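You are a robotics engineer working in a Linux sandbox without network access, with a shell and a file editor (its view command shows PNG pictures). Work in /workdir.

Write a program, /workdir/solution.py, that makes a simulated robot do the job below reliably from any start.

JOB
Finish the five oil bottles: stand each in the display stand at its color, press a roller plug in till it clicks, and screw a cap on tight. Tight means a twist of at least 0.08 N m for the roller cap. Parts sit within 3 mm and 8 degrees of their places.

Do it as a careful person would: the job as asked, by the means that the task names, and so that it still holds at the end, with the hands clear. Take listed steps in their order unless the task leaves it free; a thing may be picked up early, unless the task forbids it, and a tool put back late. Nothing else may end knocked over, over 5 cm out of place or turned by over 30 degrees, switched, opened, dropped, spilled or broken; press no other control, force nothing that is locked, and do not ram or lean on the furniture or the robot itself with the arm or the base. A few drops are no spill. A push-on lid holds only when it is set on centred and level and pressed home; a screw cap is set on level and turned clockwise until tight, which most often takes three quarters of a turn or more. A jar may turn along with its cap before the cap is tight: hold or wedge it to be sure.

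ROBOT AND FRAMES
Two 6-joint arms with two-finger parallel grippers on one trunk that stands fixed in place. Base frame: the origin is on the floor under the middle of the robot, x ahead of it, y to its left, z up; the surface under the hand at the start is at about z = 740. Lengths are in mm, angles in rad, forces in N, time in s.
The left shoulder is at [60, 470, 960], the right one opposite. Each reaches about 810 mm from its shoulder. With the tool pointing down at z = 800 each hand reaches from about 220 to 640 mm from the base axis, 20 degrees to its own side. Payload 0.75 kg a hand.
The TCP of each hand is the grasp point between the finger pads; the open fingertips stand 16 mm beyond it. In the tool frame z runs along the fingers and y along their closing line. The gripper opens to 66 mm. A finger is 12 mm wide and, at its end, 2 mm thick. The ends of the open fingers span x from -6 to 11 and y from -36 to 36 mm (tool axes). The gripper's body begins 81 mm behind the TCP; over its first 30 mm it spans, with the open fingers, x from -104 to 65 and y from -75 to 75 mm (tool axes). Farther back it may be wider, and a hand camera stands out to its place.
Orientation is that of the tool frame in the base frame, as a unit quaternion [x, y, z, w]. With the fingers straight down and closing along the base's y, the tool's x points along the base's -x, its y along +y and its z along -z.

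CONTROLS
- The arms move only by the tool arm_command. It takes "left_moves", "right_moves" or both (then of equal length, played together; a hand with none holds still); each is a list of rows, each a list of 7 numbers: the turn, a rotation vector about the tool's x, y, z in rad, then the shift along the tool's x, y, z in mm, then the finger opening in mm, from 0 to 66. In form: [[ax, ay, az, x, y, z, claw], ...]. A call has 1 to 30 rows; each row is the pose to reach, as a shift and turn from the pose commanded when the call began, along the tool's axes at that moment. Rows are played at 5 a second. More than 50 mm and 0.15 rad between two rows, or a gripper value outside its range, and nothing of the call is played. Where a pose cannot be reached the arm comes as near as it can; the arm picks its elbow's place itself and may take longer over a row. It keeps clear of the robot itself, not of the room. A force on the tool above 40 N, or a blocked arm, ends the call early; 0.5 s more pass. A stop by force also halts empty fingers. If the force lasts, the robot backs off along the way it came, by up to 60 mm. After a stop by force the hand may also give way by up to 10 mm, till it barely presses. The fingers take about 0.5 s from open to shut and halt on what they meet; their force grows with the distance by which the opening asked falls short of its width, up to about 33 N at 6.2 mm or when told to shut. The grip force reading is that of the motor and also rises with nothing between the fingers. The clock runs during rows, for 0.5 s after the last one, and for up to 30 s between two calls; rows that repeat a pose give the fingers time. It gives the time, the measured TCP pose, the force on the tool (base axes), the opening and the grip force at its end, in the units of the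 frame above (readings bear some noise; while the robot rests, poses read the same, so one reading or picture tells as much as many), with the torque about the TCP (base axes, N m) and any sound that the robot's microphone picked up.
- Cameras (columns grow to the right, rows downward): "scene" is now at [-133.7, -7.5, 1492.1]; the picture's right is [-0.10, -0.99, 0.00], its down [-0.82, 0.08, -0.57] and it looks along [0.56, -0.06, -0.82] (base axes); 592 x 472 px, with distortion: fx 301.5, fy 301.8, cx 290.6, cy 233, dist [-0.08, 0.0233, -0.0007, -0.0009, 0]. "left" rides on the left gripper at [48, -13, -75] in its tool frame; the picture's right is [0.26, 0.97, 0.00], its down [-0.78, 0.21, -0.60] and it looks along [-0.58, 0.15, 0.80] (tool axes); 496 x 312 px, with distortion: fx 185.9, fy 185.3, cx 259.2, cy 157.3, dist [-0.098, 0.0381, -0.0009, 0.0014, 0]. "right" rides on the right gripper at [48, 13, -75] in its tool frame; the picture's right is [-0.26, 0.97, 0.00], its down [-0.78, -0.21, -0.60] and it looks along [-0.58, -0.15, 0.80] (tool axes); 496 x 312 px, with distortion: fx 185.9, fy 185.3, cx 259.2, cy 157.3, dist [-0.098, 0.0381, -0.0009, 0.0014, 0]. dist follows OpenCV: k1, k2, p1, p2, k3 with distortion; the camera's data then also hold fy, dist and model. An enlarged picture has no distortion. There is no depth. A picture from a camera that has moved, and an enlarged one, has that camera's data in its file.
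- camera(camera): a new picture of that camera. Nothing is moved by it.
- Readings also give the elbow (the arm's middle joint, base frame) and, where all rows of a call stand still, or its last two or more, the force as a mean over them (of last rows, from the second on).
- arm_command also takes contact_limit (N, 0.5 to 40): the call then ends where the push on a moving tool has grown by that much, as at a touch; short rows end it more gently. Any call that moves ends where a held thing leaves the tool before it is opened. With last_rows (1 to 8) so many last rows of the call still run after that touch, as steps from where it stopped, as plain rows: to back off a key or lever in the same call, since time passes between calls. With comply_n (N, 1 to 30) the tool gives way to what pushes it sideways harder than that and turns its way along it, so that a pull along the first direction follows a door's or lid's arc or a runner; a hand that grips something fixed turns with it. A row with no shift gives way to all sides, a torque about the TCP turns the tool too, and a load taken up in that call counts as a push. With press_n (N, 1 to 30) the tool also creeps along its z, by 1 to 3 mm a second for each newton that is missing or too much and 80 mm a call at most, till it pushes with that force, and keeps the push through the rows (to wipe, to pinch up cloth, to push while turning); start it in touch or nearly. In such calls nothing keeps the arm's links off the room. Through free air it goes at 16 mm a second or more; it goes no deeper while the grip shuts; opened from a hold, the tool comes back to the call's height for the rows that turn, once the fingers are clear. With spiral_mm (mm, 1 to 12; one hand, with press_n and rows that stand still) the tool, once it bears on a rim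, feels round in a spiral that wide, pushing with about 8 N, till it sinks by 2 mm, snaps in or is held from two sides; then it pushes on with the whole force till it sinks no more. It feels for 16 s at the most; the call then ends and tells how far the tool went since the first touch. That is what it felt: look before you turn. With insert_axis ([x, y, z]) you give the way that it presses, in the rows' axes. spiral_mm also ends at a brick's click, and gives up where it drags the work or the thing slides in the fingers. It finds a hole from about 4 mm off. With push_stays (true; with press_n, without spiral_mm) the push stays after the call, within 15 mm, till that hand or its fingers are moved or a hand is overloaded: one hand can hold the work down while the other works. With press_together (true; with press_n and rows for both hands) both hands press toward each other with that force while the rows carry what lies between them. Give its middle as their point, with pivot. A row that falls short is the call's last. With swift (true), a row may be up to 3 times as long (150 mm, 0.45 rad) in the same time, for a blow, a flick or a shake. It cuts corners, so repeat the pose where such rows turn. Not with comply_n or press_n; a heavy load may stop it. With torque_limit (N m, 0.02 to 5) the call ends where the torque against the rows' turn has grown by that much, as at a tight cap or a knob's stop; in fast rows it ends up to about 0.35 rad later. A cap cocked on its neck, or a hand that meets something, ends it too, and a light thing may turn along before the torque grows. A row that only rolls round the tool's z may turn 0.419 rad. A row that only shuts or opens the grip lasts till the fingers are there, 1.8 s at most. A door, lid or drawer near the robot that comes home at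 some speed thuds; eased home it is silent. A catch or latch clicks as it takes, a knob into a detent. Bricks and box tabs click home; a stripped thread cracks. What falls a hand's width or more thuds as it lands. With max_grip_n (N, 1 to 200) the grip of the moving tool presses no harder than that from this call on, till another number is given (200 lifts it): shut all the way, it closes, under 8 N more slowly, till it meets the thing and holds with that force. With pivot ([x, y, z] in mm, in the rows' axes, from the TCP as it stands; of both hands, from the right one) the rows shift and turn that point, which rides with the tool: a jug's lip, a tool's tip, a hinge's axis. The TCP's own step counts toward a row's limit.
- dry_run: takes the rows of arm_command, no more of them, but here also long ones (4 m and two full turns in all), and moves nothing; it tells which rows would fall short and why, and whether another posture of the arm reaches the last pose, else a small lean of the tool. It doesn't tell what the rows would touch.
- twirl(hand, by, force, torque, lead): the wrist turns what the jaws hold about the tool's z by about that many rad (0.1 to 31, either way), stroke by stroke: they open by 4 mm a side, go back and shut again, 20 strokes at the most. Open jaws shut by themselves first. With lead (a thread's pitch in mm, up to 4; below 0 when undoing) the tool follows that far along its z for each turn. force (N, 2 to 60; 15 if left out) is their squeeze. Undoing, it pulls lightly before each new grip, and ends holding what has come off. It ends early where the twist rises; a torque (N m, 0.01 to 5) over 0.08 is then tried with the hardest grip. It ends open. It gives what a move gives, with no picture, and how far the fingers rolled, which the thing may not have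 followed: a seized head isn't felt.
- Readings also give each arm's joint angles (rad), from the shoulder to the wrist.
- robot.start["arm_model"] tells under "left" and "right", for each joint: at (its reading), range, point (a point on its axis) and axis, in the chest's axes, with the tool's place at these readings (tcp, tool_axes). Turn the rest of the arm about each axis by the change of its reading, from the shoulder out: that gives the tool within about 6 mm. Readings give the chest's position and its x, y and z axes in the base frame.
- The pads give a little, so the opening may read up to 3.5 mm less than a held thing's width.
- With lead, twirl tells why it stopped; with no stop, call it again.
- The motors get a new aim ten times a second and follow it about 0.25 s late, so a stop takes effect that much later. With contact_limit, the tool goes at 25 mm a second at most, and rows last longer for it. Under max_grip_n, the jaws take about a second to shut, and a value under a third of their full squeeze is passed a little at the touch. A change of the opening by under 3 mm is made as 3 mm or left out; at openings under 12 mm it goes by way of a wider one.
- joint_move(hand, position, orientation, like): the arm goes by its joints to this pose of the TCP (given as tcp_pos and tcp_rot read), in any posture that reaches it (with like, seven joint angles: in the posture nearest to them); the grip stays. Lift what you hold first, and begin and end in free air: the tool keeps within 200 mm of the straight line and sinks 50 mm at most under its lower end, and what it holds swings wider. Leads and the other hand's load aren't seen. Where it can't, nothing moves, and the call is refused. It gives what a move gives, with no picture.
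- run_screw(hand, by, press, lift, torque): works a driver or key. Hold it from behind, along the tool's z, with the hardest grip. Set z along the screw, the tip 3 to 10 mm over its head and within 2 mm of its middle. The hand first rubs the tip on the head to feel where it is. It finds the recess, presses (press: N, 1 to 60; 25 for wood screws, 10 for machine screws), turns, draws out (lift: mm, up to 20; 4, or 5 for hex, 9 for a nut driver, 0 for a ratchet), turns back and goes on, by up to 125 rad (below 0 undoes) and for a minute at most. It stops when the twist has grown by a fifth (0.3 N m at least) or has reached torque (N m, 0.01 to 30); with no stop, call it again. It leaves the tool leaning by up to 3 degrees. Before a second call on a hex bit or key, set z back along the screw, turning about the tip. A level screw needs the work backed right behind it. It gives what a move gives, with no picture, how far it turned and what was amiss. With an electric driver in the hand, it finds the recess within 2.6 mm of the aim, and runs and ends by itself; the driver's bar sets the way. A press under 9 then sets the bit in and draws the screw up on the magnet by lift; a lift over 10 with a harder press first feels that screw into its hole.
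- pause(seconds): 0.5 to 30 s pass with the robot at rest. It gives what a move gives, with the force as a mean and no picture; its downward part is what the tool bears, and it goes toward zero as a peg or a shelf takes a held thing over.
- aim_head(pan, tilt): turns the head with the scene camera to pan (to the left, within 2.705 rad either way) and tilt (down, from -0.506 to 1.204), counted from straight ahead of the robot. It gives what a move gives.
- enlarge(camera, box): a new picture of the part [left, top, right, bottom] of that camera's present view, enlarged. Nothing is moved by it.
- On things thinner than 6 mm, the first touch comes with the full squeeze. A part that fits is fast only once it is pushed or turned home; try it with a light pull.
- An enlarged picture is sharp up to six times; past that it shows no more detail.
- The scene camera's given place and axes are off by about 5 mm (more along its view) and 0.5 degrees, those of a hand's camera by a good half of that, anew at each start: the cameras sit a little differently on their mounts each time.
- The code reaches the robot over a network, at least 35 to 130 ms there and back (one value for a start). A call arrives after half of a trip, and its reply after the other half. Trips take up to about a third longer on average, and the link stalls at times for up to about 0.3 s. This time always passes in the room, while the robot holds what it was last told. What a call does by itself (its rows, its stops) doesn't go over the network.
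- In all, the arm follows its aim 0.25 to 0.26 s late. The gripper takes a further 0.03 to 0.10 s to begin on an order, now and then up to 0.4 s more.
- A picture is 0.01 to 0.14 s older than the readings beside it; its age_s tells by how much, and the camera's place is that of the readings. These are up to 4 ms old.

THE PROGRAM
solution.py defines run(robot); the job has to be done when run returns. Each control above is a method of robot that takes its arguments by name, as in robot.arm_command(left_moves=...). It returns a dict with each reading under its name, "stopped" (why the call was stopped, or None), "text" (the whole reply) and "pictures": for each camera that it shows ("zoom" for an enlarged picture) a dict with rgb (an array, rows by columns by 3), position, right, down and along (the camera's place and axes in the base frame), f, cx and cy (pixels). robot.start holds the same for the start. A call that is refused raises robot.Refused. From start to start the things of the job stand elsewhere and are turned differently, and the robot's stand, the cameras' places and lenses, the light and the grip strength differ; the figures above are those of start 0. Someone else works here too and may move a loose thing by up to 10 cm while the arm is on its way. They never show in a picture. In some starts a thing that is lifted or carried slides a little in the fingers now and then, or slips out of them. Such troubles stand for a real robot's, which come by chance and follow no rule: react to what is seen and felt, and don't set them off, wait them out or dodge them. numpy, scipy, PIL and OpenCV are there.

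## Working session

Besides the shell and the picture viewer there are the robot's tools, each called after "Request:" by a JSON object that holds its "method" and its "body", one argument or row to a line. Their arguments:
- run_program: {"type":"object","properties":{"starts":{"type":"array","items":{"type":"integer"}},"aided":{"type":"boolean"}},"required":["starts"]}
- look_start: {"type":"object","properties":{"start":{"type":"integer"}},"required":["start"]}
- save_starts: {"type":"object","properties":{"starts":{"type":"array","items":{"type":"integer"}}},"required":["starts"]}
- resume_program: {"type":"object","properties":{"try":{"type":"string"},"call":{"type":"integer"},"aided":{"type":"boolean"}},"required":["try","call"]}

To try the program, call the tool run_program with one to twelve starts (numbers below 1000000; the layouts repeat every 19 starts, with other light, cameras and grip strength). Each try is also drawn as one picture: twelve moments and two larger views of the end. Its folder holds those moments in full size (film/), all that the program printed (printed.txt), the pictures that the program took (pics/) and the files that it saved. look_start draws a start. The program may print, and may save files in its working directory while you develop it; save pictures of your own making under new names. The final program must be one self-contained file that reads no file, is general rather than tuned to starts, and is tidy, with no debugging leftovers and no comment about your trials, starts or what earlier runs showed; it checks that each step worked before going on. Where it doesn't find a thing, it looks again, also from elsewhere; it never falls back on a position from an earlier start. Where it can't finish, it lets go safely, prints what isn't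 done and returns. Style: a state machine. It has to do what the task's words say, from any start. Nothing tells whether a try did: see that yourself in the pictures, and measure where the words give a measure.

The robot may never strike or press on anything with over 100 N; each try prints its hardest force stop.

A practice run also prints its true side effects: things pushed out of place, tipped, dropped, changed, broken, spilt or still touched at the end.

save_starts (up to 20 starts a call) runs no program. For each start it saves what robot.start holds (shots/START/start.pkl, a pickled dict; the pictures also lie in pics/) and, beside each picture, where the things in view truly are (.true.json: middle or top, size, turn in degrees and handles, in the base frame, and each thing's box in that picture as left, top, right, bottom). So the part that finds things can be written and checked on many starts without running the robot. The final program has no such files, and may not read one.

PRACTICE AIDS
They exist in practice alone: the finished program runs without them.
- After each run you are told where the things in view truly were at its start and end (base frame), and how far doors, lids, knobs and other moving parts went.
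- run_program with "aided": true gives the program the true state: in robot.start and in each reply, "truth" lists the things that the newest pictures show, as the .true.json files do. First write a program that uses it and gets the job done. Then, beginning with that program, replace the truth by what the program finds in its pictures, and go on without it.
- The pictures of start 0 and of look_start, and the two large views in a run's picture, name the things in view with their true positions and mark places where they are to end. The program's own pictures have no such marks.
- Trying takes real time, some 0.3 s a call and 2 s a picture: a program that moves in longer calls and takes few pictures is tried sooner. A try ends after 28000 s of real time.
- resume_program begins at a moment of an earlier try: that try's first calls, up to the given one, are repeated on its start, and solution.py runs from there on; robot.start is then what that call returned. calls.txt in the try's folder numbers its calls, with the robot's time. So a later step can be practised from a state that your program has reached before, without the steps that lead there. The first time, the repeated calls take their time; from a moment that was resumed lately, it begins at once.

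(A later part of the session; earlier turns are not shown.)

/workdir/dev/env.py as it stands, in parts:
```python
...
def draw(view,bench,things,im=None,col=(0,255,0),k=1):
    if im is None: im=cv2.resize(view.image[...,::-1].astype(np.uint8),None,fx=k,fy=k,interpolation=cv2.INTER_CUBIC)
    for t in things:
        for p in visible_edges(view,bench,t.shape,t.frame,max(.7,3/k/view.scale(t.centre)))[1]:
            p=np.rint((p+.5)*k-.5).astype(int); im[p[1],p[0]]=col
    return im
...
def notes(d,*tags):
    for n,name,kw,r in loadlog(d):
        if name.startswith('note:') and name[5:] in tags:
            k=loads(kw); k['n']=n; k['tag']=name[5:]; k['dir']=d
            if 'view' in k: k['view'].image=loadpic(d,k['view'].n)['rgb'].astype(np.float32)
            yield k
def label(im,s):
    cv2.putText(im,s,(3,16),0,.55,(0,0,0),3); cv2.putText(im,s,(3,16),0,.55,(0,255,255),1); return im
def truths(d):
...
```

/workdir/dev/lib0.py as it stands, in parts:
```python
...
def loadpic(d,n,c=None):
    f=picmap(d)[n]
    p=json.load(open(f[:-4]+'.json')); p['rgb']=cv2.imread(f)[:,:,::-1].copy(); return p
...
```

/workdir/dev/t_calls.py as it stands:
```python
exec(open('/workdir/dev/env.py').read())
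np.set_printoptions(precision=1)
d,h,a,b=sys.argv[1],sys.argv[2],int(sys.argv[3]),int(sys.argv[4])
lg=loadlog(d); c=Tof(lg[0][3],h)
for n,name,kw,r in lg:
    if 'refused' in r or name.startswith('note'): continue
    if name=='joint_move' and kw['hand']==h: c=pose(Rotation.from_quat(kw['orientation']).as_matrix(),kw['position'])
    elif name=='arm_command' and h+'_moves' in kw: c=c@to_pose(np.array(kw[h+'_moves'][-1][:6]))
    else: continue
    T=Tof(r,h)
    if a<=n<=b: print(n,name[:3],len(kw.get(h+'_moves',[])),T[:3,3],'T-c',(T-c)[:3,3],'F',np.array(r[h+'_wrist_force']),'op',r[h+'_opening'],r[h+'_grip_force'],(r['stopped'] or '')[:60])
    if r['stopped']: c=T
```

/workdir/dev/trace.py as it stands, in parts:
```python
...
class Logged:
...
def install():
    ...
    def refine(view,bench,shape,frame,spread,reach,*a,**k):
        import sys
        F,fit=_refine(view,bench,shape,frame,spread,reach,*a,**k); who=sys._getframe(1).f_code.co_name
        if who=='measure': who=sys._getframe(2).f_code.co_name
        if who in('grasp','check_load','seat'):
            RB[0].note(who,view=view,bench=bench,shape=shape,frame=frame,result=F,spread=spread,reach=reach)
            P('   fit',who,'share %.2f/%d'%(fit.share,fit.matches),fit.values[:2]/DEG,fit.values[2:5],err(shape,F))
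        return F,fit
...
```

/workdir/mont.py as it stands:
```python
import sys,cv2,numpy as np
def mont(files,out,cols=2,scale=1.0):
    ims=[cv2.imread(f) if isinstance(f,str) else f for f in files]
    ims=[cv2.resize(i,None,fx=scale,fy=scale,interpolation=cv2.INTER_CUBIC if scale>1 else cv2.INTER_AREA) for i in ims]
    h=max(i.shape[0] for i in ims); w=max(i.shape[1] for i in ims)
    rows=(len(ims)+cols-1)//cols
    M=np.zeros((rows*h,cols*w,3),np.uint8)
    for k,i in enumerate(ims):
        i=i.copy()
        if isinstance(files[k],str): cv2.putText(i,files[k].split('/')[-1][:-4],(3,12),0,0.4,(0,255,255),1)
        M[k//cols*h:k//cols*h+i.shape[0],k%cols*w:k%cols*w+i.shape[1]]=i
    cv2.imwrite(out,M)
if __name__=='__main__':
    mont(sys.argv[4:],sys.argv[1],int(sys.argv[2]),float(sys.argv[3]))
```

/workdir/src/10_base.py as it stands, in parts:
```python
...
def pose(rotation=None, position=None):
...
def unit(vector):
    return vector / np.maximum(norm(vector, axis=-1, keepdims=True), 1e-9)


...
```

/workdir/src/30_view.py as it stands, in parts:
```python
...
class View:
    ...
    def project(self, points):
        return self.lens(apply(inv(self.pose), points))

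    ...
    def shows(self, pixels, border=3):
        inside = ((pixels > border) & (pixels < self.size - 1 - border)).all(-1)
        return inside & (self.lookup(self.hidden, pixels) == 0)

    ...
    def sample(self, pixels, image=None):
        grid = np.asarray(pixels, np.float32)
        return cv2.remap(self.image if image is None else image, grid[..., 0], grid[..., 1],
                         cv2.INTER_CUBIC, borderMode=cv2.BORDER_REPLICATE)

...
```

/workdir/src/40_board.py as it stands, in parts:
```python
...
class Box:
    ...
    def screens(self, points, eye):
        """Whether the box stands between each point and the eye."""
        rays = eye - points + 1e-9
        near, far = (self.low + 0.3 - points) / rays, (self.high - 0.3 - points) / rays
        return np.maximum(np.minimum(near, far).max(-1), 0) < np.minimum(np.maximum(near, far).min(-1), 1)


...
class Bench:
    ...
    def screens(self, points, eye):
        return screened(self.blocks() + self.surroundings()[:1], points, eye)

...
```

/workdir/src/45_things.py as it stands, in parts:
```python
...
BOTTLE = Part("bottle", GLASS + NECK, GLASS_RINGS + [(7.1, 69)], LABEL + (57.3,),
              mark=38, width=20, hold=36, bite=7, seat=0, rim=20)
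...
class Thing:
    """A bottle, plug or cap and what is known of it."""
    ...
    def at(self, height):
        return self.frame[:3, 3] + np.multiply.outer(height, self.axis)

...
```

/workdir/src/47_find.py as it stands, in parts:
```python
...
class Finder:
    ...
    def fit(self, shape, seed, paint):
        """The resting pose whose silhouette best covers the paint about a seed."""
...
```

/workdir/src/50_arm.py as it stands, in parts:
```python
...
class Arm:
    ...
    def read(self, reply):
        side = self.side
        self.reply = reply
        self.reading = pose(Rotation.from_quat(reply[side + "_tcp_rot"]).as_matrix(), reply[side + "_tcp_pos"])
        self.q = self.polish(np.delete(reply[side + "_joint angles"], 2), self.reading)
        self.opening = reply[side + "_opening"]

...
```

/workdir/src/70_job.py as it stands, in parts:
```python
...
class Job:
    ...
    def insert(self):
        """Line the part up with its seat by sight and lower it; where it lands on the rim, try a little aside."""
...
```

```bash
cd /workdir && sed -n 1,160p src/40_board.py; ls runs/031_start58/pics | sed -n 1,4p
```

```text
# ------------------------------------------------------ board, stand, racks

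class Box:
    def __init__(self, low, high):
        self.low, self.high = np.array(low, float), np.array(high, float)

    def corners(self):
        return grid(*zip(self.low, self.high))

    def points(self, step):
        return grid(*(np.linspace(a, b, int((b - a) / step) + 2) for a, b in zip(self.low, self.high)))

    def distance(self, points):
        excess = np.maximum(self.low - points, points - self.high)
        return norm(np.maximum(excess, 0), axis=-1) + np.minimum(excess.max(-1), 0)

    def screens(self, points, eye):
        """Whether the box stands between each point and the eye."""
        rays = eye - points + 1e-9
        near, far = (self.low + 0.3 - points) / rays, (self.high - 0.3 - points) / rays
        return np.maximum(np.minimum(near, far).max(-1), 0) < np.minimum(np.maximum(near, far).min(-1), 1)


def screened(solids, points, eye):
    return np.any([box.screens(apply(inv(frame), points), apply(inv(frame), eye)) for frame, box in solids], 0)


def rectangle_edges(low, high, height, step, brink):
    """Rows of place, tangent and whether a side face lies below."""
    corners = np.array([[low[0], low[1], height], [high[0], low[1], height],
                        [high[0], high[1], height], [low[0], high[1], height]])
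    rows = []
    for a, b in zip(corners, np.roll(corners, -1, 0)):
        count = int(norm(b - a) / step)
        rows.extend([*(a + (b - a) * (k + 0.5) / count), *unit(b - a), brink] for k in range(count))
    return np.array(rows)


class Block(Box):
    """A wooden block with a row of five holes, in the board's frame (z = 0 on its top)."""

    def __init__(self, centre, half, top, row, pitch, radius, floor):
        super().__init__([*np.subtract(centre, half), 0], [*np.add(centre, half), top])
        self.top = top
        self.holes = np.array([[row, centre[1] + k * pitch, floor] for k in range(-2, 3)], float)
        rims = [[*([x, y, top] + radius * spoke[:, 0]), *spoke[:, 1], False]
                for x, y, _ in self.holes for spoke in turn(2, np.arange(16) * np.pi / 8)]
        self.edges = np.r_[rectangle_edges(self.low, self.high, top, 5.5, True), rims]


TABLE_TOP = 740.0
BOARD = Box((-140, -320, -9), (140, 320, 0))
STAND = Block((45, 0), (36, 122), 28.0, 52.8, 47, 10.4, 8.0)
BOTTLE_RACK = Block((-70, 179), (21, 121), 15.5, -70, 48, 10.7, 4.0)
PLUG_RACK = Block((-85, -180), (15, 110.5), 11.5, -85, 45, 5.5, 4.0)
PATCHES = np.array([[24.0, y, STAND.top] for y in STAND.holes[:, 1]])
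PATCH_HALF = np.array([8.7, 16.5, 0])
BOARD_EDGES = np.r_[rectangle_edges(BOARD.low, BOARD.high, 0, 7, True), BOTTLE_RACK.edges, PLUG_RACK.edges]
STAND_EDGES = np.concatenate([STAND.edges] + [rectangle_edges(patch - PATCH_HALF, patch + PATCH_HALF, STAND.top, 4, False)
                                              for patch in PATCHES])
WORKTOP = Box((-205, -560, -50), (280, 560, 200))
LEAFLET, LEAFLET_FOOT = Box((0, -232, 0), (30, 232, 320)), pose(turn(1, 25 * DEG), [205, 0, -9])
TOWEL = Box((215, -620, -9), (480, -320, 45))
WALL = Box((-900, -900, -750), (900, -635, 1500))
ROBOT_PLATE = Box((-240, -600, 700), (182, 600, 835))


class Bench:
    """The board with its racks, the landmark that every camera is measured against, and the loose stand on it."""

    SLIDE = np.diag([1.0, 1.0, 0.008]) ** 2

    def __init__(self, board):
        self.board, self.stand = board, board

    @classmethod
    def find(cls, view):
        """Search a picture for the board; None if it does not show."""
        height = TABLE_TOP - BOARD.low[2]
        edges = np.r_[BOARD_EDGES, STAND_EDGES][::3]
        field = view.grain(1.2)

        def score(places):
            turns = np.swapaxes(turn(2, places[:, 2]), 1, 2)
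            points = edges[:, :3] @ turns + np.c_[places[:, :2], 0 * places[:, 2] + height][:, None]
            pixels, normals = view.trace(apply(inv(view.pose), points), edges[:, 3:6] @ turns @ view.pose[:3, :3])
            return ((view.lookup(field, pixels) * doubled(normals)).sum(2) * (0.3 + edges[:, 6])).mean(1)

        places = grid(np.arange(240, 700, 10.0), np.arange(-350, 351, 10.0), np.arange(-24, 25, 3) * DEG)
        for size in (4, 1.3, 0.4):
            scores = np.concatenate([score(batch) for batch in np.array_split(places, len(places) // 1000 + 1)])
            best = places[np.argsort(-scores)[:12]]
            places = (best[:, None] + grid(*[np.arange(-2, 3)] * 3) * size * [1, 1, 0.2 * DEG]).reshape(-1, 3)
        return cls(planar(*best[0], height)) if scores.max() > 0.3 else None

    def blocks(self):
        return (self.stand, STAND), (self.board, BOTTLE_RACK), (self.board, PLUG_RACK)

    def surroundings(self):
        return (np.eye(4), ROBOT_PLATE), (self.board @ LEAFLET_FOOT, LEAFLET), (self.board, TOWEL), (self.board, WALL)

    def holes(self):
        return apply(self.stand, STAND.holes)

    def floor(self, point):
        """Height of the board or the table under a point."""
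        over = BOARD.distance(apply(inv(self.board), point) * [1, 1, 0]) <= 0
        return self.board[2, 3] + np.where(over, 0, BOARD.low[2])

    def screens(self, points, eye):
        return screened(self.blocks() + self.surroundings()[:1], points, eye)

    def moved_stand(self, values):
        return self.stand @ planar(*values[6:])

    def fit(self, view, guess, spread, reaches=(7, 5, 3, 2, 2)):
        """Match the outline: six values move the camera from the guess, three more move the stand."""
        edges = np.r_[BOARD_EDGES, STAND_EDGES]
        on_stand = np.arange(len(edges))[:, None] >= len(BOARD_EDGES)

        def seen(x, points):
            back = inv(guess @ to_pose(x))
            return np.where(on_stand, apply(back @ self.moved_stand(x), points), apply(back @ self.board, points))

        def outline(x):
            camera = guess @ to_pose(x)
            points = seen(x, edges[:, :3])
            tangents = seen(x, edges[:, :3] + edges[:, 3:6]) - points
            pixels, normals = view.trace(points, tangents)
            side_shows = (points * np.cross(tangents, camera[2, :3])).sum(1) * edges[:, 6] < 0
            keep = (points[:, 2] > 15) & view.shows(pixels) & ~side_shows
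            keep &= ~self.screens(apply(camera, points), camera[:3, 3])
            return normals[keep], lambda values: view.lens(seen(values, edges[:, :3])[keep])

        return view.match(outline, block_diag(spread, self.SLIDE), reaches)

    def camera_information(self, fit):
        """What a fit tells of the camera, wherever the stand may have slid."""
        camera, both, stand = fit.information[:6, :6], fit.information[:6, 6:], fit.information[6:, 6:]
        return camera - both @ np.linalg.solve(stand + inv(self.SLIDE), both.T)

    def guesses(self, view, span, pivot):
        """Camera poses, turned by up to span, under which the outline best meets the picture's edges."""
        edges = np.r_[BOARD_EDGES, STAND_EDGES][::2]
        relative, centre = inv(view.pose) @ self.board, pivot * UP
        points = apply(relative, edges[:, :3])
        pixels, normals = view.trace(points, edges[:, 3:6] @ relative[:3, :3].T)
        keep = (points[:, 2] > 15) & view.shows(pixels)
        field, wanted, local = view.grain(1.5), doubled(normals[keep]), points[keep] - centre
        steps = np.linspace(-span, span, 27)
        turns = grid(steps, steps, steps[1::2])
        matrices = Rotation.from_rotvec(turns).as_matrix()
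        score = np.concatenate([(view.lookup(field, view.lens(local @ batch + centre)) * wanted).sum((1, 2))
                                for batch in np.array_split(matrices, 20)])
        for _ in range(6):
            best = score.argmax()
            yield view.pose @ about(centre, matrices[best])
            score[norm(turns - turns[best], axis=1) < span / 3.5] = -np.inf
000_left.json
000_left.png
000_right.json
000_right.png
```

```bash
cd /workdir && cat > dev/t_pics.py <<'EOF'
import sys; sys.path.insert(0,'/workdir/dev')
from lib0 import loadpic
import cv2,numpy as np
ims=[]
for a in sys.argv[1:]:
    if not a.isdigit(): d='runs/'+a.replace('_','_start'); continue
    im=loadpic(d,int(a))['rgb'][...,::-1].astype(np.uint8); im=cv2.resize(im,(420,264),interpolation=cv2.INTER_AREA)
    s=d[-3:]+' '+a; cv2.putText(im,s,(3,16),0,.55,(0,0,0),3); cv2.putText(im,s,(3,16),0,.55,(0,255,255),1); ims.append(im)
c=min(3,len(ims))
while len(ims)%c: ims.append(ims[0]*0)
cv2.imwrite('pics/show.png',np.vstack([np.hstack(ims[i:i+c]) for i in range(0,len(ims),c)]))
EOF
python3 dev/t_pics.py 031_58 257 260 261 285 311 314
```

```text
(no output)
```

View /workdir/pics/show.png

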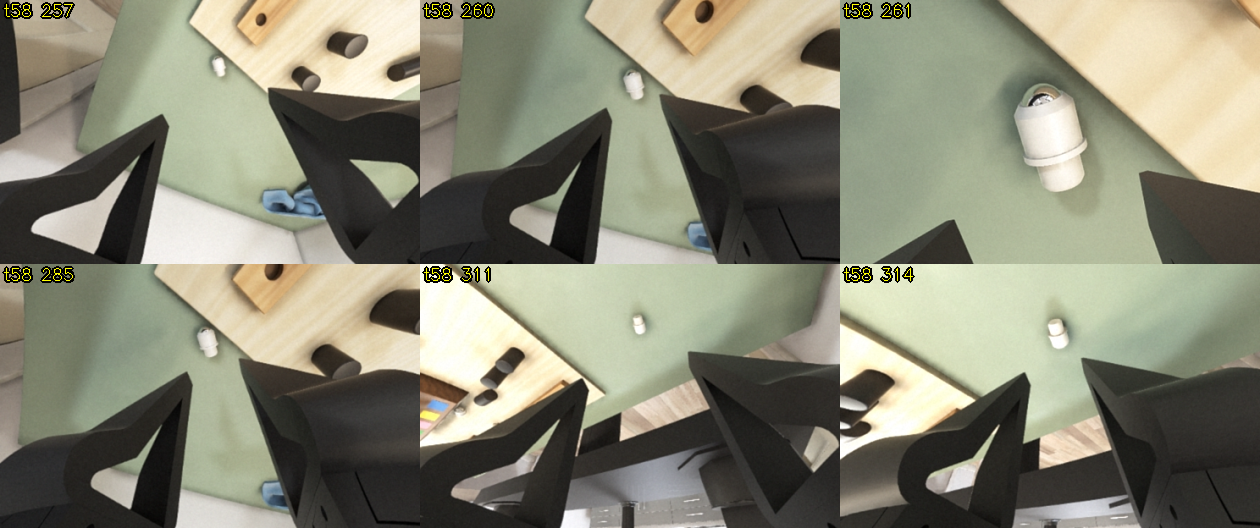

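```bash
cd /workdir && cat > tr.sh <<'EOF'
#!/bin/bash
# tr.sh run_start pattern nth before after
f=/workdir/runs/${1/_/_start}/out.txt; grep -v "! stops so far: [0-9]*, the hardest at [0-9]* N$" $f > /tmp/o.txt
n=$(grep -n "$2" /tmp/o.txt | sed -n "${3:-1}p" | cut -d: -f1); a=$((n-${4:-10})); [ $a -lt 1 ] && a=1
sed -n "$a,$((n+${5:-3}))p" /tmp/o.txt | sed 's/  */ /g' | cut -c1-${6:-190}
EOF
chmod +x tr.sh; ./tr.sh 031_60 "not where" 1 8 22; echo; for s in 57 59 60 62 65 66; do grep "fit seat" runs/031_start$s/out.txt | awk '{printf "%s ",$5}'; echo; done
cat > dev/t_fit.py <<'EOF'
exec(open('/workdir/dev/env.py').read())
# t_fit.py run_start n n ... : fits redrawn (red prior, green result), refit with present code
ims=[]; jobs={}
for a in sys.argv[1:]:
    if not a.isdigit(): d='runs/'+a.replace('_','_start'); jobs[d]=[]
    else: jobs[d].append(int(a))
for d,N in jobs.items():
  for k in notes(d,'grasp','check_load','seat'):
    if k['n'] in N:
        v=k['view']; F,fit=refine(v,k['bench'],k['shape'],k['frame'],k['spread'],k['reach'])
        im=draw(v,k['bench'],[Thing(k['shape'],k['frame'])],col=(0,0,255)); im=draw(v,k['bench'],[Thing(k['shape'],F)],im)
        im[(v.hidden>0)&(np.indices(v.hidden.shape).sum(0)%6==0)]=(255,128,0)
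        ims.append(label(cv2.resize(im,(420,264),interpolation=cv2.INTER_AREA),'%s %d %s %.2f/%d'%(d[-3:],k['n'],k['tag'],fit.share,fit.matches)))
c=min(3,len(ims))
while len(ims)%c: ims.append(ims[0]*0)
cv2.imwrite('pics/show.png',np.vstack([np.hstack(ims[i:i+c]) for i in range(0,len(ims),c)]))
EOF
```

```text
 501 GRASP t1132 c 522,-287L-120 0.86/0.5 -> 2 right cost 0.1 lean 51 skew 0 open 35
 505 fit grasp share 0.97/124 [0.3 0.4] [-1.4 0.3 1.9] err [ 0.5 -1.1 2.1] tilt 89/91
 509 line [ 2.3 -1.1 1.2]
 513 CARRY t1158 opening 20.7
 514 fit check_load share 1.00/71 [-0.6 -1.2] [ 0.2 -0.7 0.7] err [ 0.0 -1.4 2.4] tilt 89/89
 515 INSERT t1164 
 516 fit check_load share 1.00/70 [ 0.1 -1.2] [0.0 0.1 0.1] err [-2.1 0.4 1.8] tilt 0/1
 518 fit seat share 0.22/49 [0.2 0.0] [ 0.5 -0.6 0.1] err [ 6.6 -0.2 1.2] tilt 0/1
 518 TROUBLE the bottle is not where it was
 518 RECOVER t1164 
 519 PUT_DOWN t1166 
 522 line [1.0 0.1 2.6]
 523 CHECK t1180 
 526 examine 2 stage 3 gap 0.5 bottle [ -0.7 0.2 791.0] t0 plug [ -0.7 0.2 830.0] t1 stand [426.0 -59.0 763.0] t0
 526 APPROACH t1186 c 497,-350L-90 0.86/0.5 -> 2 right cost 0.1 lean 46 skew 0 open 35
 529 obs =c 496,-348L-90 0.84/1.0; =c 376,-232L87 0.83/1.5;
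 529 GRASP t1193 c 496,-348L-90 0.84/1.0 -> 2 right cost 0.1 lean 46 skew 0 open 35
 532 fit grasp share 0.97/124 [-0.1 1.4] [-0.9 0.3 0.4] err [ 0.7 -1.1 1.5] tilt 89/91
 534 line [-0.2 -0.3 1.4]
 536 CARRY t1209 opening 20.7
 537 fit check_load share 0.99/71 [-0.7 -1.3] [-0.5 -0.8 -0.2] err [ 0.4 -1.2 1.9] tilt 89/90
 538 INSERT t1215 
 539 fit check_load share 1.00/72 [-0.2 -1.1] [-0.1 0.0 0.0] err [-1.4 0.4 1.7] tilt 1/1
 541 fit seat share 0.63/138 [-0.1 0.5] [-0.9 0.3 0.5] err [-0.8 0.2 2.1] tilt 0/1
 542 line [ 0.4 -0.5 0.9]
 547 line [-0.3 0.7 2.0]
 548 CHECK t1227 
 551 examine 2 stage 4 gap 5.3 bottle [ 0.3 0.0 791.0] t0 plug [ 0.3 0.0 830.0] t1 cap [ 0.3 0.0 835.0] t0 stand [426.0 -59.0 763.0] t0 rel -61
 551 SCREW t1232 
 565 by right lean 0 cost 0.4 open 35
 565 CHECK t1293 

0.76/117 0.76/115 0.70/111 0.69/109 0.77/122 0.70/151 0.70/127 0.61/99 0.56/122 0.72/150 
0.72/112 0.68/108 0.63/98 0.43/71 0.62/97 0.26/41 0.19/30 0.65/102 0.34/54 0.60/136 0.15/37 0.59/148 0.17/36 0.69/150 0.11/24 0.52/119 0.24/53 0.53/118 
0.67/125 0.61/108 0.57/89 0.57/87 0.72/105 0.69/152 0.63/136 0.22/49 0.63/138 0.24/52 0.62/139 0.19/39 0.61/137 
0.70/112 0.62/98 0.78/126 0.64/101 0.69/111 0.71/112 0.77/165 0.68/116 0.60/106 0.68/146 0.47/103 
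0.75/116 0.67/106 0.64/117 0.65/115 0.77/123 0.60/136 0.69/148 0.65/126 0.67/146 0.65/142 
0.54/101 0.57/102 0.16/25 0.46/73 0.14/22 0.79/124 0.36/57 0.31/48 0.34/53 0.29/42 0.78/119 0.11/24 0.65/143 0.16/35 0.60/131 0.13/28 0.70/152 0.68/147 
```

```bash
cd /workdir && for s in 59 66; do grep -n "fit seat\|examine" runs/031_start$s/out.txt | sed 's/  */ /g; s/^[0-9]*: *//; s/plug \[[^]]*\] t[0-9]*//; s/cap \[[^]]*\] t[0-9]*//' | cut -c1-110 | sed -n 5,32p; echo; done; ./tr.sh 031_60 "not where" 1 22 0 | head -14
```

```text
180 examine 3 stage 1 gap 0.0 bottle [ -0.4 0.0 791.0] t0 stand [ 431.0 -111.0 763.0] t0
233 examine 1 stage 1 gap 0.0 bottle [ -0.2 0.1 791.0] t0 stand [ 431.0 -111.0 763.0] t0
267 fit seat share 0.72/112 [-0.1 -0.3] [-1.0 1.2 -0.2] err [-1.3 0.8 2.2] tilt 0/0
283 examine 4 stage 3 gap -0.0 bottle [ -0.4 -0.9 791.0] t0  stand [ 431.0 -111.0 763.0] t0
316 fit seat share 0.68/108 [-0.1 -0.2] [-0.5 0.1 -0.2] err [-0.9 1.0 1.8] tilt 0/1
328 examine 3 stage 3 gap 0.7 bottle [ 0.2 0.1 791.0] t0  stand [ 431.0 -111.0 763.0] t0
363 fit seat share 0.63/98 [ 0.0 -0.3] [-0.7 0.4 -0.4] err [-0.7 0.3 2.0] tilt 0/0
379 fit seat share 0.43/71 [0.5 0.0] [ 0.8 -0.1 0.6] err [ -1.0 1.3 -12.5] tilt 1/1
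396 examine 2 stage 3 gap 0.1 bottle [ -0.2 -0.8 791.0] t0  stand [ 431.0 -111.0 763.0] t0
430 fit seat share 0.62/97 [ 0.2 -0.1] [ 0.4 -1.7 0.0] err [-0.1 -1.6 2.0] tilt 0/0
445 fit seat share 0.26/41 [-0.0 -0.1] [ 0.9 -1.0 0.6] err [ -0.2 -1.6 -13.4] tilt 1/0
453 examine 1 stage 0 gap 0.0 stand [ 431.0 -111.0 763.0] t0
491 examine 1 stage 2 gap 3.6 bottle [ 0.1 -1.1 791.0] t0  stand [ 434.0 -110.0 763.0] t0
507 examine 1 stage 3 gap -0.2 bottle [ 0.3 -0.4 791.0] t0  stand [ 433.0 -111.0 763.0] t0
549 fit seat share 0.19/30 [ 0.0 -0.2] [ 0.5 -0.5 -0.2] err [-3.4 -1.1 2.2] tilt 0/0
557 examine 0 stage 1 gap 0.0 bottle [ 0.5 -0.9 791.0] t0 stand [ 433.0 -111.0 763.0] t0
576 fit seat share 0.65/102 [ 0.3 -0.1] [ 0.4 -1.5 -0.1] err [-0.3 -1.6 2.0] tilt 0/0
593 fit seat share 0.34/54 [0.0 0.5] [ 0.6 -0.2 0.1] err [ -0.7 -1.7 -14.0] tilt 1/1
612 examine 0 stage 3 gap 0.2 bottle [ 0.2 -0.9 791.0] t0  stand [ 434.0 -111.0 763.0] t0
631 fit seat share 0.60/136 [-0.1 0.0] [1.4 1.1 0.4] err [-0.3 0.8 2.9] tilt 0/0
639 examine 4 stage 4 gap 5.3 bottle [ -0.1 -0.0 791.0] t0   stand [ 434.0 -111.0 763.0] t0 rel -77
659 examine 4 stage 4 gap 0.3 bottle [ -0.3 0.7 791.0] t0   stand [ 434.0 -110.0 763.0] t0 rel -25
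673 examine 4 stage 5 gap -0.1 bottle [ 1.2 -0.2 791.0] t0   stand [ 433.0 -110.0 763.0] t0 rel -76
692 fit seat share 0.15/37 [ 0.2 -0.1] [ 0.3 0.1 -0.1] err [-1.1 -0.6 1.0] tilt 0/0
699 examine 3 stage 3 gap 0.5 bottle [ -0.5 0.6 791.0] t0  stand [ 433.0 -110.0 763.0] t0
714 fit seat share 0.59/148 [-0.1 0.4] [0.4 0.7 0.5] err [0.0 0.3 2.2] tilt 0/1
720 examine 3 stage 4 gap 5.3 bottle [ 0.1 0.4 791.0] t0   stand [ 433.0 -110.0 763.0] t0 rel -37
738 examine 3 stage 4 gap 0.5 bottle [ 0.0 1.0 791.0] t0   stand [ 434.0 -110.0 763.0] t0 rel 49

174 examine 0 stage 1 gap 0.0 bottle [ 0.9 -1.3 791.0] t0 stand [432.0 -61.0 763.0] t0
197 fit seat share 0.54/101 [ 0.0 -0.0] [-0.3 0.6 0.3] err [-0.9 1.4 2.3] tilt 0/0
213 examine 3 stage 3 gap 0.1 bottle [ -0.5 -0.7 791.0] t0  stand [432.0 -60.0 763.0] t0
230 fit seat share 0.57/102 [0.3 0.1] [-0.6 -0.6 0.4] err [-0.5 0.2 2.3] tilt 0/0
242 examine 4 stage 0 gap 0.0 bottle [ -0.2 -0.4 791.0] t0  stand [432.0 -61.0 763.0] t0
278 examine 4 stage 0 gap 0.0 bottle [ 0.4 1.1 791.0] t0  stand [432.0 -59.0 763.0] t0
316 examine 4 stage 0 gap 0.0 bottle [ 0.3 -0.5 791.0] t0  stand [431.0 -61.0 763.0] t0
359 examine 4 stage 0 gap 0.0 bottle [ 0.5 -0.0 791.0] t0  stand [432.0 -59.0 763.0] t0
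395 examine 4 stage 0 gap 0.0 bottle [ -0.4 -0.0 791.0] t0  stand [431.0 -60.0 763.0] t0
442 examine 4 stage 0 gap 0.0 bottle [ -0.3 0.3 791.0] t0  stand [430.0 -61.0 763.0] t0
478 examine 4 stage 0 gap 0.0 bottle [ -0.2 0.8 791.0] t0  stand [429.0 -62.0 763.0] t0
513 examine 4 stage 0 gap 0.0 bottle [ -0.2 0.4 791.0] t0  stand [428.0 -63.0 763.0] t0
551 examine 4 stage 0 gap 0.0 bottle [ 0.2 -0.0 791.0] t0  stand [428.0 -64.0 763.0] t0
588 examine 4 stage 0 gap 0.0 bottle [ 0.3 0.3 791.0] t0  stand [427.0 -64.0 763.0] t0
624 examine 4 stage 0 gap 0.0 bottle [ -0.1 -0.3 791.0] t0  stand [427.0 -65.0 763.0] t0
658 examine 4 stage 0 gap 0.0 bottle [ -0.6 -0.6 791.0] t0  stand [426.0 -66.0 763.0] t0
696 examine 4 stage 0 gap 0.0 bottle [ 0.5 0.0 791.0] t0  stand [426.0 -66.0 763.0] t0
732 examine 4 stage 0 gap 0.0 bottle [ 0.3 -0.6 791.0] t0  stand [426.0 -67.0 763.0] t0
766 fit seat share 0.16/25 [ 0.0 -0.0] [-0.4 0.3 -0.3] err [4.9 7.8 1.6] tilt 0/0
774 examine 2 stage 1 gap 0.0 bottle [ 0.4 -0.8 791.0] t0 stand [426.0 -67.0 763.0] t0
789 fit seat share 0.46/73 [-0.1 0.1] [ 0.4 1.3 -0.1] err [-0.2 2.3 1.8] tilt 0/0
799 examine 2 stage 3 gap 0.5 bottle [ 0.5 0.0 791.0] t0  stand [426.0 -66.0 763.0] t0
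833 fit seat share 0.14/22 [-0.2 0.1] [-0.2 -0.1 -0.0] err [3.4 6.0 1.5] tilt 0/0
840 examine 1 stage 1 gap 0.0 bottle [ -0.0 0.2 791.0] t0 stand [426.0 -67.0 763.0] t0
855 fit seat share 0.79/124 [ 0.1 -0.2] [-0.9 -0.0 -0.3] err [-1.4 0.0 1.9] tilt 0/1
869 examine 1 stage 3 gap 0.2 bottle [ -0.0 0.1 791.0] t0  stand [426.0 -66.0 763.0] t0
904 fit seat share 0.36/57 [0.0 0.0] [-0.6 0.2 0.2] err [0.9 5.3 2.6] tilt 0/0
919 fit seat share 0.31/48 [-0.0 0.0] [-0.4 0.2 0.5] err [0.5 6.5 3.1] tilt 0/0

 456 SCREW t976 
 476 by left lean 24 cost 0.6 open 35
 476 CHECK t1062 
 480 examine 4 stage 4 gap 0.4 bottle [ -0.9 0.9 791.0] t0 plug [ -0.9 0.9 830.0] t0 cap [ -0.9 0.9 830.0] t0 stand [426.0 -59.0 763.0] t0 rel 102
 480 SCREW t1070 
 480 by left lean 24 cost 0.6 open 35
 480 TIGHTEN t1070 
 489 by left lean 12 cost 1.0 open 35
 489 CHECK t1105 
 492 examine 4 stage 5 gap 0.0 bottle [ 0.1 0.7 791.0] t0 plug [ 0.1 0.7 830.0] t0 cap [ 0.1 0.7 829.0] t0 stand [426.0 -59.0 763.0] t0 rel 51
 492 APPROACH t1110 c 521,-289L62 0.83/0.0 -> 2 right cost 0.9 lean 61 skew 0 open 32
 497 no locate
 498 obs =c 522,-287L60 0.72/0.0;
 501 obs =c 522,-287L-120 0.86/0.5;
```

```bash
cd /workdir && ./tr.sh 031_59 "^ 430 " 1 3 22 150; grep board runs/031_start{66,63,58}/out.txt; python3 dev/t_pics.py 031_66 242 213 031_59 445 453 031_63 $(grep "examine . stage 0" runs/031_start63/out.txt | awk '{print $1}' | tail -3 | head -2)
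```

```text
 426 fit check_load share 0.81/59 [-0.3 0.7] [0.4 0.2 1.4] err [-0.9 0.9 1.8] tilt 94/93
 427 INSERT t935 
 428 fit check_load share 0.78/57 [-0.1 0.5] [-0.1 0.2 0.0] err [-0.6 -0.8 0.8] tilt 1/1
 430 fit seat share 0.62/97 [ 0.2 -0.1] [ 0.4 -1.7 0.0] err [-0.1 -1.6 2.0] tilt 0/0
 431 line [0.6 0.1 1.2]
 433 line [0.6 1.0 3.9]
 441 press False sank [-0.3 -0.2 -3.9] steps 7
 443 fit check_load share 0.59/44 [-0.0 -0.6] [ 0.2 -0.1 0.0] err [-0.3 -0.4 0.9] tilt 0/1
 445 fit seat share 0.26/41 [-0.0 -0.1] [ 0.9 -1.0 0.6] err [ -0.2 -1.6 -13.4] tilt 1/0
 445 TROUBLE the bottle is not where it was
 445 RECOVER t951 
 446 PUT_DOWN t953 
 449 line [0.5 0.8 3.4]
 450 CHECK t967 
 453 examine 1 stage 0 gap 0.0 stand [ 431.0 -111.0 763.0] t0
 453 SURVEY t974 
 455 obs
 456 obs +b1 338,-145L119 0.79;
 457 obs =b1 338,-145L119 0.78; =c 374,-382S 0.91/3.4; =c 399,-345L-167 0.79/1.4; =c 353,-224L-79 0.76/1.4;
 458 obs =c 444,-332S 0.91/1.5; =c 399,-345L-167 0.82/1.6;
 459 obs
 460 obs =p 319,-109L119 0.57;
 461 obs =b1 338,-145L119 0.76; =c 444,-333S 0.93/1.8; =c 399,-345L-167 0.79/1.8; =c 449,-261L34 0.78/1.4; =c 353,-224L-80 0.77/1.4; =p 319,-109L120 0
 462 obs =c 444,-332S 0.92/2.1; =c 374,-382S 0.90/3.5; =c 399,-345L-167 0.80/1.9; =c 449,-261L34 0.77/1.4;
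 462 APPROACH t980 b1 338,-145L119 0.76 -> 1 right cost 0.2 lean 56 skew -0 open 34
 466 obs =b1 339,-143L119 0.75; =p 316,-104S 0.51;
runs/031_start66/out.txt:  10    board [382.7 -53.4 749.0] [np.float32(210.0), np.float32(52.0), np.float32(359.0), np.float32(114.0), np.float32(297.0)]
runs/031_start63/out.txt:   9    board [480.0  -6.7 749.0] [np.float32(213.0), np.float32(50.0), np.float32(357.0), np.float32(111.0), np.float32(302.0)]
runs/031_start58/out.txt:   9    board [433.3 -16.0 749.0] [np.float32(211.0), np.float32(52.0), np.float32(352.0), np.float32(121.0), np.float32(286.0)]
```

View /workdir/pics/show.png

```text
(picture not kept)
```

```bash
cd /workdir && for s in 57 58 59 60 62 63 64 65 66; do echo -n "$s: "; grep -v "  ! " runs/031_start$s/out.txt | grep -B1 " press " | sed 's/\[ */[/' | tr -d '[]' | awk '/ line /{z=$5} /PRESS_HOME/{z="H"} / press /{printf "%s z%s%+.1f=%.1f n%s; ",substr($3,1,1),z,$7,z+$7,$9}'; echo; done; ./tr.sh 031_64 "left the tool" 1 7 16 160;  ./tr.sh 031_61 "left the tool" 1 7 14 160
```

```text
57: T z4.5-8.7=-4.2 n6; T z4.1-8.2=-4.1 n6; T z4.1-8.0=-3.9 n4; T z4.3-7.7=-3.4 n4; T z2.3-6.1=-3.8 n4; 
58: T z3.4-7.7=-4.3 n7; F zH-13.0=-13.0 n4; F zH-10.6=-10.6 n4; F zH-12.7=-12.7 n4; F zH-8.7=-8.7 n4; F zH-13.5=-13.5 n4; F zH-10.5=-10.5 n4; F zH-11.8=-11.8 n4; F zH-13.9=-13.9 n4; F zH-9.4=-9.4 n4; 
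59: T z3.2-6.5=-3.3 n5; T z3.7-6.4=-2.7 n4; F z4.0-3.9=0.1 n7; T z1.7-5.8=-4.1 n6; F z3.9-3.9=0.0 n7; T zH-3.9=-3.9 n7; F z3.6-3.6=0.0 n7; T z2.0-5.5=-3.5 n7; 
60: T z2.6-7.5=-4.9 n7; T z3.7-6.7=-3.0 n4; T z2.6-7.6=-5.0 n4; T z3.3-8.3=-5.0 n7; T z3.6-7.7=-4.1 n5; 
62: T z3.1-7.3=-4.2 n4; T z2.7-5.8=-3.1 n4; F zH-1.2=-1.2 n9; T z2.5-6.7=-4.2 n5; T z3.1-6.2=-3.1 n6; F z3.6-0.9=2.7 n7; T z1.7-5.1=-3.4 n4; 
63: F z3.3-5.3=-2.0 n7; 
64: T z3.0-7.0=-4.0 n4; T z3.1-6.5=-3.4 n6; T z3.2-6.5=-3.3 n4; T z3.1-6.5=-3.4 n5; 
65: T z4.0-8.7=-4.7 n4; T z3.9-8.1=-4.2 n5; T z2.6-7.2=-4.6 n5; T z2.4-7.9=-5.5 n4; T z3.0-7.7=-4.7 n7; 
66: T z2.5-7.6=-5.1 n7; T z2.2-7.6=-5.4 n5; T z1.7-6.0=-4.3 n3; T z3.3-8.0=-4.7 n5; F z3.2-0.1=3.1 n7; F z3.1-0.2=2.9 n7; F z4.9-10.0=-5.1 n3; T z4.1-7.5=-3.4 n6; 
 375 CHECK t798 
 379 examine 1 stage 3 gap 0.6 bottle [ -0.3 0.3 791.0] t0 plug [ -0.3 0.3 830.0] t1 stand [ 482.0 -108.0 763.0] t0
 379 APPROACH t806 p 340,-393L-94 0.72 -> shelf p 346,-110L119 0.00 right cost 2.0 lean 90 skew 60 open 37
 382 obs =c 402,-408L119 0.80/1.0; =p 339,-394L-92 0.52;
 382 GRASP t815 p 339,-394L-92 0.52 -> shelf p 346,-110L119 0.00 right cost 2.1 lean 90 skew 60 open 37
 385 fit grasp share 0.59/111 [1.3 1.9] [-0.6 0.3 0.1] err [-0.7 -1.3 0.7] tilt 93/93
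 387 line [1.2 0.0 2.1]
 390 ! heard: thud, thud | stopped in row 3 (right hand): the held thing left the tool; the commanded pose is now the measured one
 390 TROUBLE the right arm stopped in row 3 (right hand): the held thing left the tool; the commanded pose is now the measured one
 390 RECOVER t833 
 391 ! heard: thud
 394 examine 0 stage 1 gap 0.0 bottle [ -0.6 4.7 791.0] t0 stand [ 482.0 -102.0 763.0] t0
 394 SURVEY t844 
 396 obs
 397 obs
 398 obs +c 467,-320L-143 0.86/0.3; =c 399,-403L118 0.84/1.4; =c 398,-355L-79 0.84/1.8; =c 413,-229L-68 0.84/1.3; +c 476,-273L22 0.78/0.5;
 399 obs =c 398,-355L-79 0.87/1.9; =c 467,-320L-143 0.86/0.6; =c 399,-403L118 0.85/1.7;
 400 obs
 401 obs
 402 obs =c 467,-320L-143 0.83/0.8; =c 398,-355L-79 0.82/1.9; =c 413,-229L-67 0.82/1.4; =c 476,-272L22 0.77/0.8;
 403 obs =c 399,-403L118 0.84/2.0; =c 398,-355L-80 0.84/2.0; =c 467,-320L-143 0.83/0.9; =c 477,-273L21 0.78/1.1;
 403 SURVEY t849 
 404 obs
 405 obs
 100 APPROACH t235 b3 258,248L91 0.78 -> 3 left cost 1.0 lean 61 skew 0 open 31
 103 no locate
 104 obs =b3 256,250L91 0.82;
 104 GRASP t247 b3 256,250L91 0.82 -> 3 left cost 1.1 lean 61 skew 0 open 31
 106 no locate
 107 fit grasp share 0.77/194 [ 0.1 -0.1] [-0.3 -0.2 -1.3] err [-2.1 0.3 0.1] tilt 90/89
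 109 line [-0.5 -0.8 1.8]
 112 ! stopped in row 6 (left hand): the held thing left the tool; the commanded pose is now the measured one
 112 TROUBLE the left arm stopped in row 6 (left hand): the held thing left the tool; the commanded pose is now the measured one
 112 RECOVER t263 
 116 examine 3 stage 0 gap 0.0 stand [ 382.0 -110.0 763.0] t0
 116 SURVEY t273 
 119 obs =b1 317,119S 0.85;
 120 obs =b1 317,120S 0.85; =p 229,-178L-109 0.54; -b1 324,146L75 0.60; -c 249,0L90 0.64/0.0;
 121 obs =c 342,-332S 0.93/2.6; =c 342,-282S 0.92/2.4; =p 257,-287S 0.65; =p 318,-236L-1 0.64; =p 292,-363L123 0.61; =p 229,-178L-108 0.59;
 122 obs =c 342,-382S 0.94/1.9; =c 342,-332S 0.94/2.9; =p 257,-287S 0.66; =p 292,-364L124 0.63;
 123 obs =b1 317,119S 0.85;
 124 obs =b1 317,119S 0.83;
 125 obs =c 342,-332S 0.92/3.1; =c 342,-282S 0.92/2.7; +c 454,-246L65 0.82/0.0; =c 498,-329L-2 0.72/1.5; =p 257,-287S 0.64; =p 319,-236L-1 0.63;
 126 obs =c 342,-332S 0.93/3.3; =c 342,-382S 0.92/2.3; =c 342,-282S 0.92/2.9; =c 498,-329L-2 0.68/1.8; =p 292,-363L123 0.61;
 126 APPROACH t282 b1 317,119S 0.83 -> 1 right cost 0.2 lean 32 skew 0 open 34
 130 obs =b1 318,121S 0.87;
```

```bash
cd /workdir && cat > dev/t_hue.py <<'EOF'
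exec(open('/workdir/dev/env.py').read())
S={}
for d in sorted(glob.glob('runs/031_start*')):
  TR=truths(d); cnt=0
  for k in notes(d,'observe','examine'):
    v=k['view']; b=k['world'].bench
    if k['n']>200: break
    for t in TR[v.n]:
        if t.shape is not BOTTLE: continue
        eye=v.pose[:3,3]; o=eye-t.centre; o=unit(o-(o@t.axis)*t.axis); s=np.cross(o,t.axis)
        pts=np.array([t.at(h)+10*(np.cos(a)*o+np.sin(a)*s) for h in np.linspace(29,48,8) for a in np.linspace(-.7,.7,8)])
        px=v.project(pts)
        if not v.shows(px).all() or b.screens(pts,eye).any() or abs(unit(eye-t.centre)@t.axis)>.9: continue
        c=cv2.cvtColor(v.sample(px)[None].clip(0,255).astype(np.float32)/255,cv2.COLOR_RGB2HSV)[0]
        h=c[:,0]; n=t.name.split()[0]
        if n=='rose': h=(h+180)%360+180
        S.setdefault(n,[]).append((np.median(h),np.median(c[:,1]),np.median(c[:,2])))
for n,L in S.items():
    L=np.array(L); print(n,len(L),*[np.percentile(L[:,i],[2,15,50,85,98]) for i in range(3)])
EOF
python3 dev/t_hue.py
```

```text
Traceback (most recent call last):
  File "/workdir/dev/t_hue.py", line 14, in <module>
    c=cv2.cvtColor(v.sample(px)[None].clip(0,255).astype(np.float32)/255,cv2.COLOR_RGB2HSV)[0]
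      ~~~~~~~~~~~~^^^^^^^^^^^^^^^^^^^^^^^^^^^^^^^^^^^^^^^^^^^^^^^^^^^^^^^^^^^^^^^^^^^^^^^^^
cv2.error: OpenCV(4.12.0) /io/opencv/modules/imgproc/src/color.simd_helpers.hpp:92: error: (-15:Bad number of channels) in function 'cv::impl::{anonymous}::CvtHelper<VScn, VDcn, VDepth, sizePolicy>::CvtHelper(cv::InputArray, cv::OutputArray, int) [with VScn = cv::impl::{anonymous}::Set<3, 4>; VDcn = cv::impl::{anonymous}::Set<3>; VDepth = cv::impl::{anonymous}::Set<0, 5>; cv::impl::{anonymous}::SizePolicy sizePolicy = cv::impl::<unnamed>::NONE; cv::InputArray = const cv::_InputArray&; cv::OutputArray = const cv::_OutputArray&]'
> Invalid number of channels in input image:
>     'VScn::contains(scn)'
> where
>     'scn' is 1
```

```bash
cd /workdir && sed -i 's/v.sample(px)\[None\]/v.sample(px[None])/' dev/t_hue.py && python3 dev/t_hue.py; python3 dev/t_calls.py runs/031_start64 right 383 391;  python3 dev/t_calls.py runs/031_start61 left 105 113; python3 dev/t_pics.py 031_64 384 385 031_61 106 107 119 120; grep -h "GRASP" runs/031_start*/out.txt | grep -v "skew -\?0 " | awk '{print $(NF-2)}' | sort | uniq -c
```

```text
mint 59 [103.8 113.1 120.7 124.5 130.0] [0.4 0.5 0.5 0.5 0.5] [0.3 0.4 0.4 0.5 0.7]
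lemon 77 [32.1 41.0 43.4 47.3 48.9] [0.6 0.8 0.9 0.9 0.9] [0.4 0.5 0.7 0.8 0.9]
juniper 63 [209.9 211.6 213.6 215.7 216.8] [0.4 0.5 0.5 0.6 0.6] [0.3 0.4 0.4 0.6 0.8]
lavender 47 [250.0 276.8 287.7 304.5 317.1] [0.3 0.3 0.4 0.4 0.4] [0.3 0.4 0.5 0.5 0.8]
rose 74 [348.0 351.5 357.0 359.3 363.9] [0.4 0.4 0.5 0.5 0.5] [0.5 0.6 0.7 0.8 0.9]
383 arm 14 [ 326.6 -395.2  810.2] T-c [ 0.4 -1.4 -0.1] F [ 2.5 -1.2  5.1] op 42.6 0.0 
386 arm 8 [ 327.1 -396.2  783.1] T-c [ 0.1 -0.3 -0.1] F [0.1 1.0 4.6] op 36.6 0.0 
387 arm 5 [ 327.5 -395.7  770.9] T-c [ 0.6 -1.2  1.5] F [ 1.8 -0.8  5.3] op 36.6 0.1 
388 arm 3 [ 326.5 -396.0  769.8] T-c [-0.4 -1.3  0.4] F [-1.2 -0.3  5.3] op 36.6 0.0 
389 arm 3 [ 327.0 -396.1  769.5] T-c [ 0.1 -1.4  0.1] F [ 2.6 -1.1  9.9] op 21.6 32.7 
390 arm 12 [ 327.5 -396.7  792.8] T-c [ -4.9  -1.0 -99.8] F [ 2.6 -1.5 -0.7] op 0.0 26.1 stopped in row 3 (right hand): the held thing left the tool;
391 arm 13 [ 329.0 -396.5  885.2] T-c [-4.1 -0.3 -7.4] F [ 0.5  1.6 -8.0] op 8.0 0.1 
105 arm 18 [256.1 261.0 801.4] T-c [ 0.4 -1.2  0.9] F [ 3.0 -1.3  5.2] op 37.1 0.3 
108 arm 8 [256.3 261.3 772.9] T-c [-3.0  1.4 -0.5] F [-4.4  3.0  5.2] op 31.1 0.1 
109 arm 6 [255.7 261.8 759.5] T-c [-3.6  1.4  0.5] F [-6.5  6.7 13.6] op 30.1 0.0 
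110 arm 3 [256.2 262.0 759.4] T-c [-2.9  1.4  0.5] F [-3.5 11.7 19.9] op 29.0 0.1 
111 arm 3 [257.4 261.6 758.9] T-c [-1.7  1.0 -0.0] F [-4.2  4.7 12.2] op 18.5 26.6 
112 arm 13 [256.3 261.2 825.8] T-c [ -4.4   5.0 -70.1] F [-2.1  2.1 -0.5] op 0.0 20.6 stopped in row 6 (left hand): the held thing left the tool; 
113 arm 10 [256.9 259.6 890.0] T-c [-3.4  2.3 -5.9] F [-0.7 -1.1 -9.1] op 8.0 0.0 
      6 -60
      2 -90
      1 60
      6 90
```

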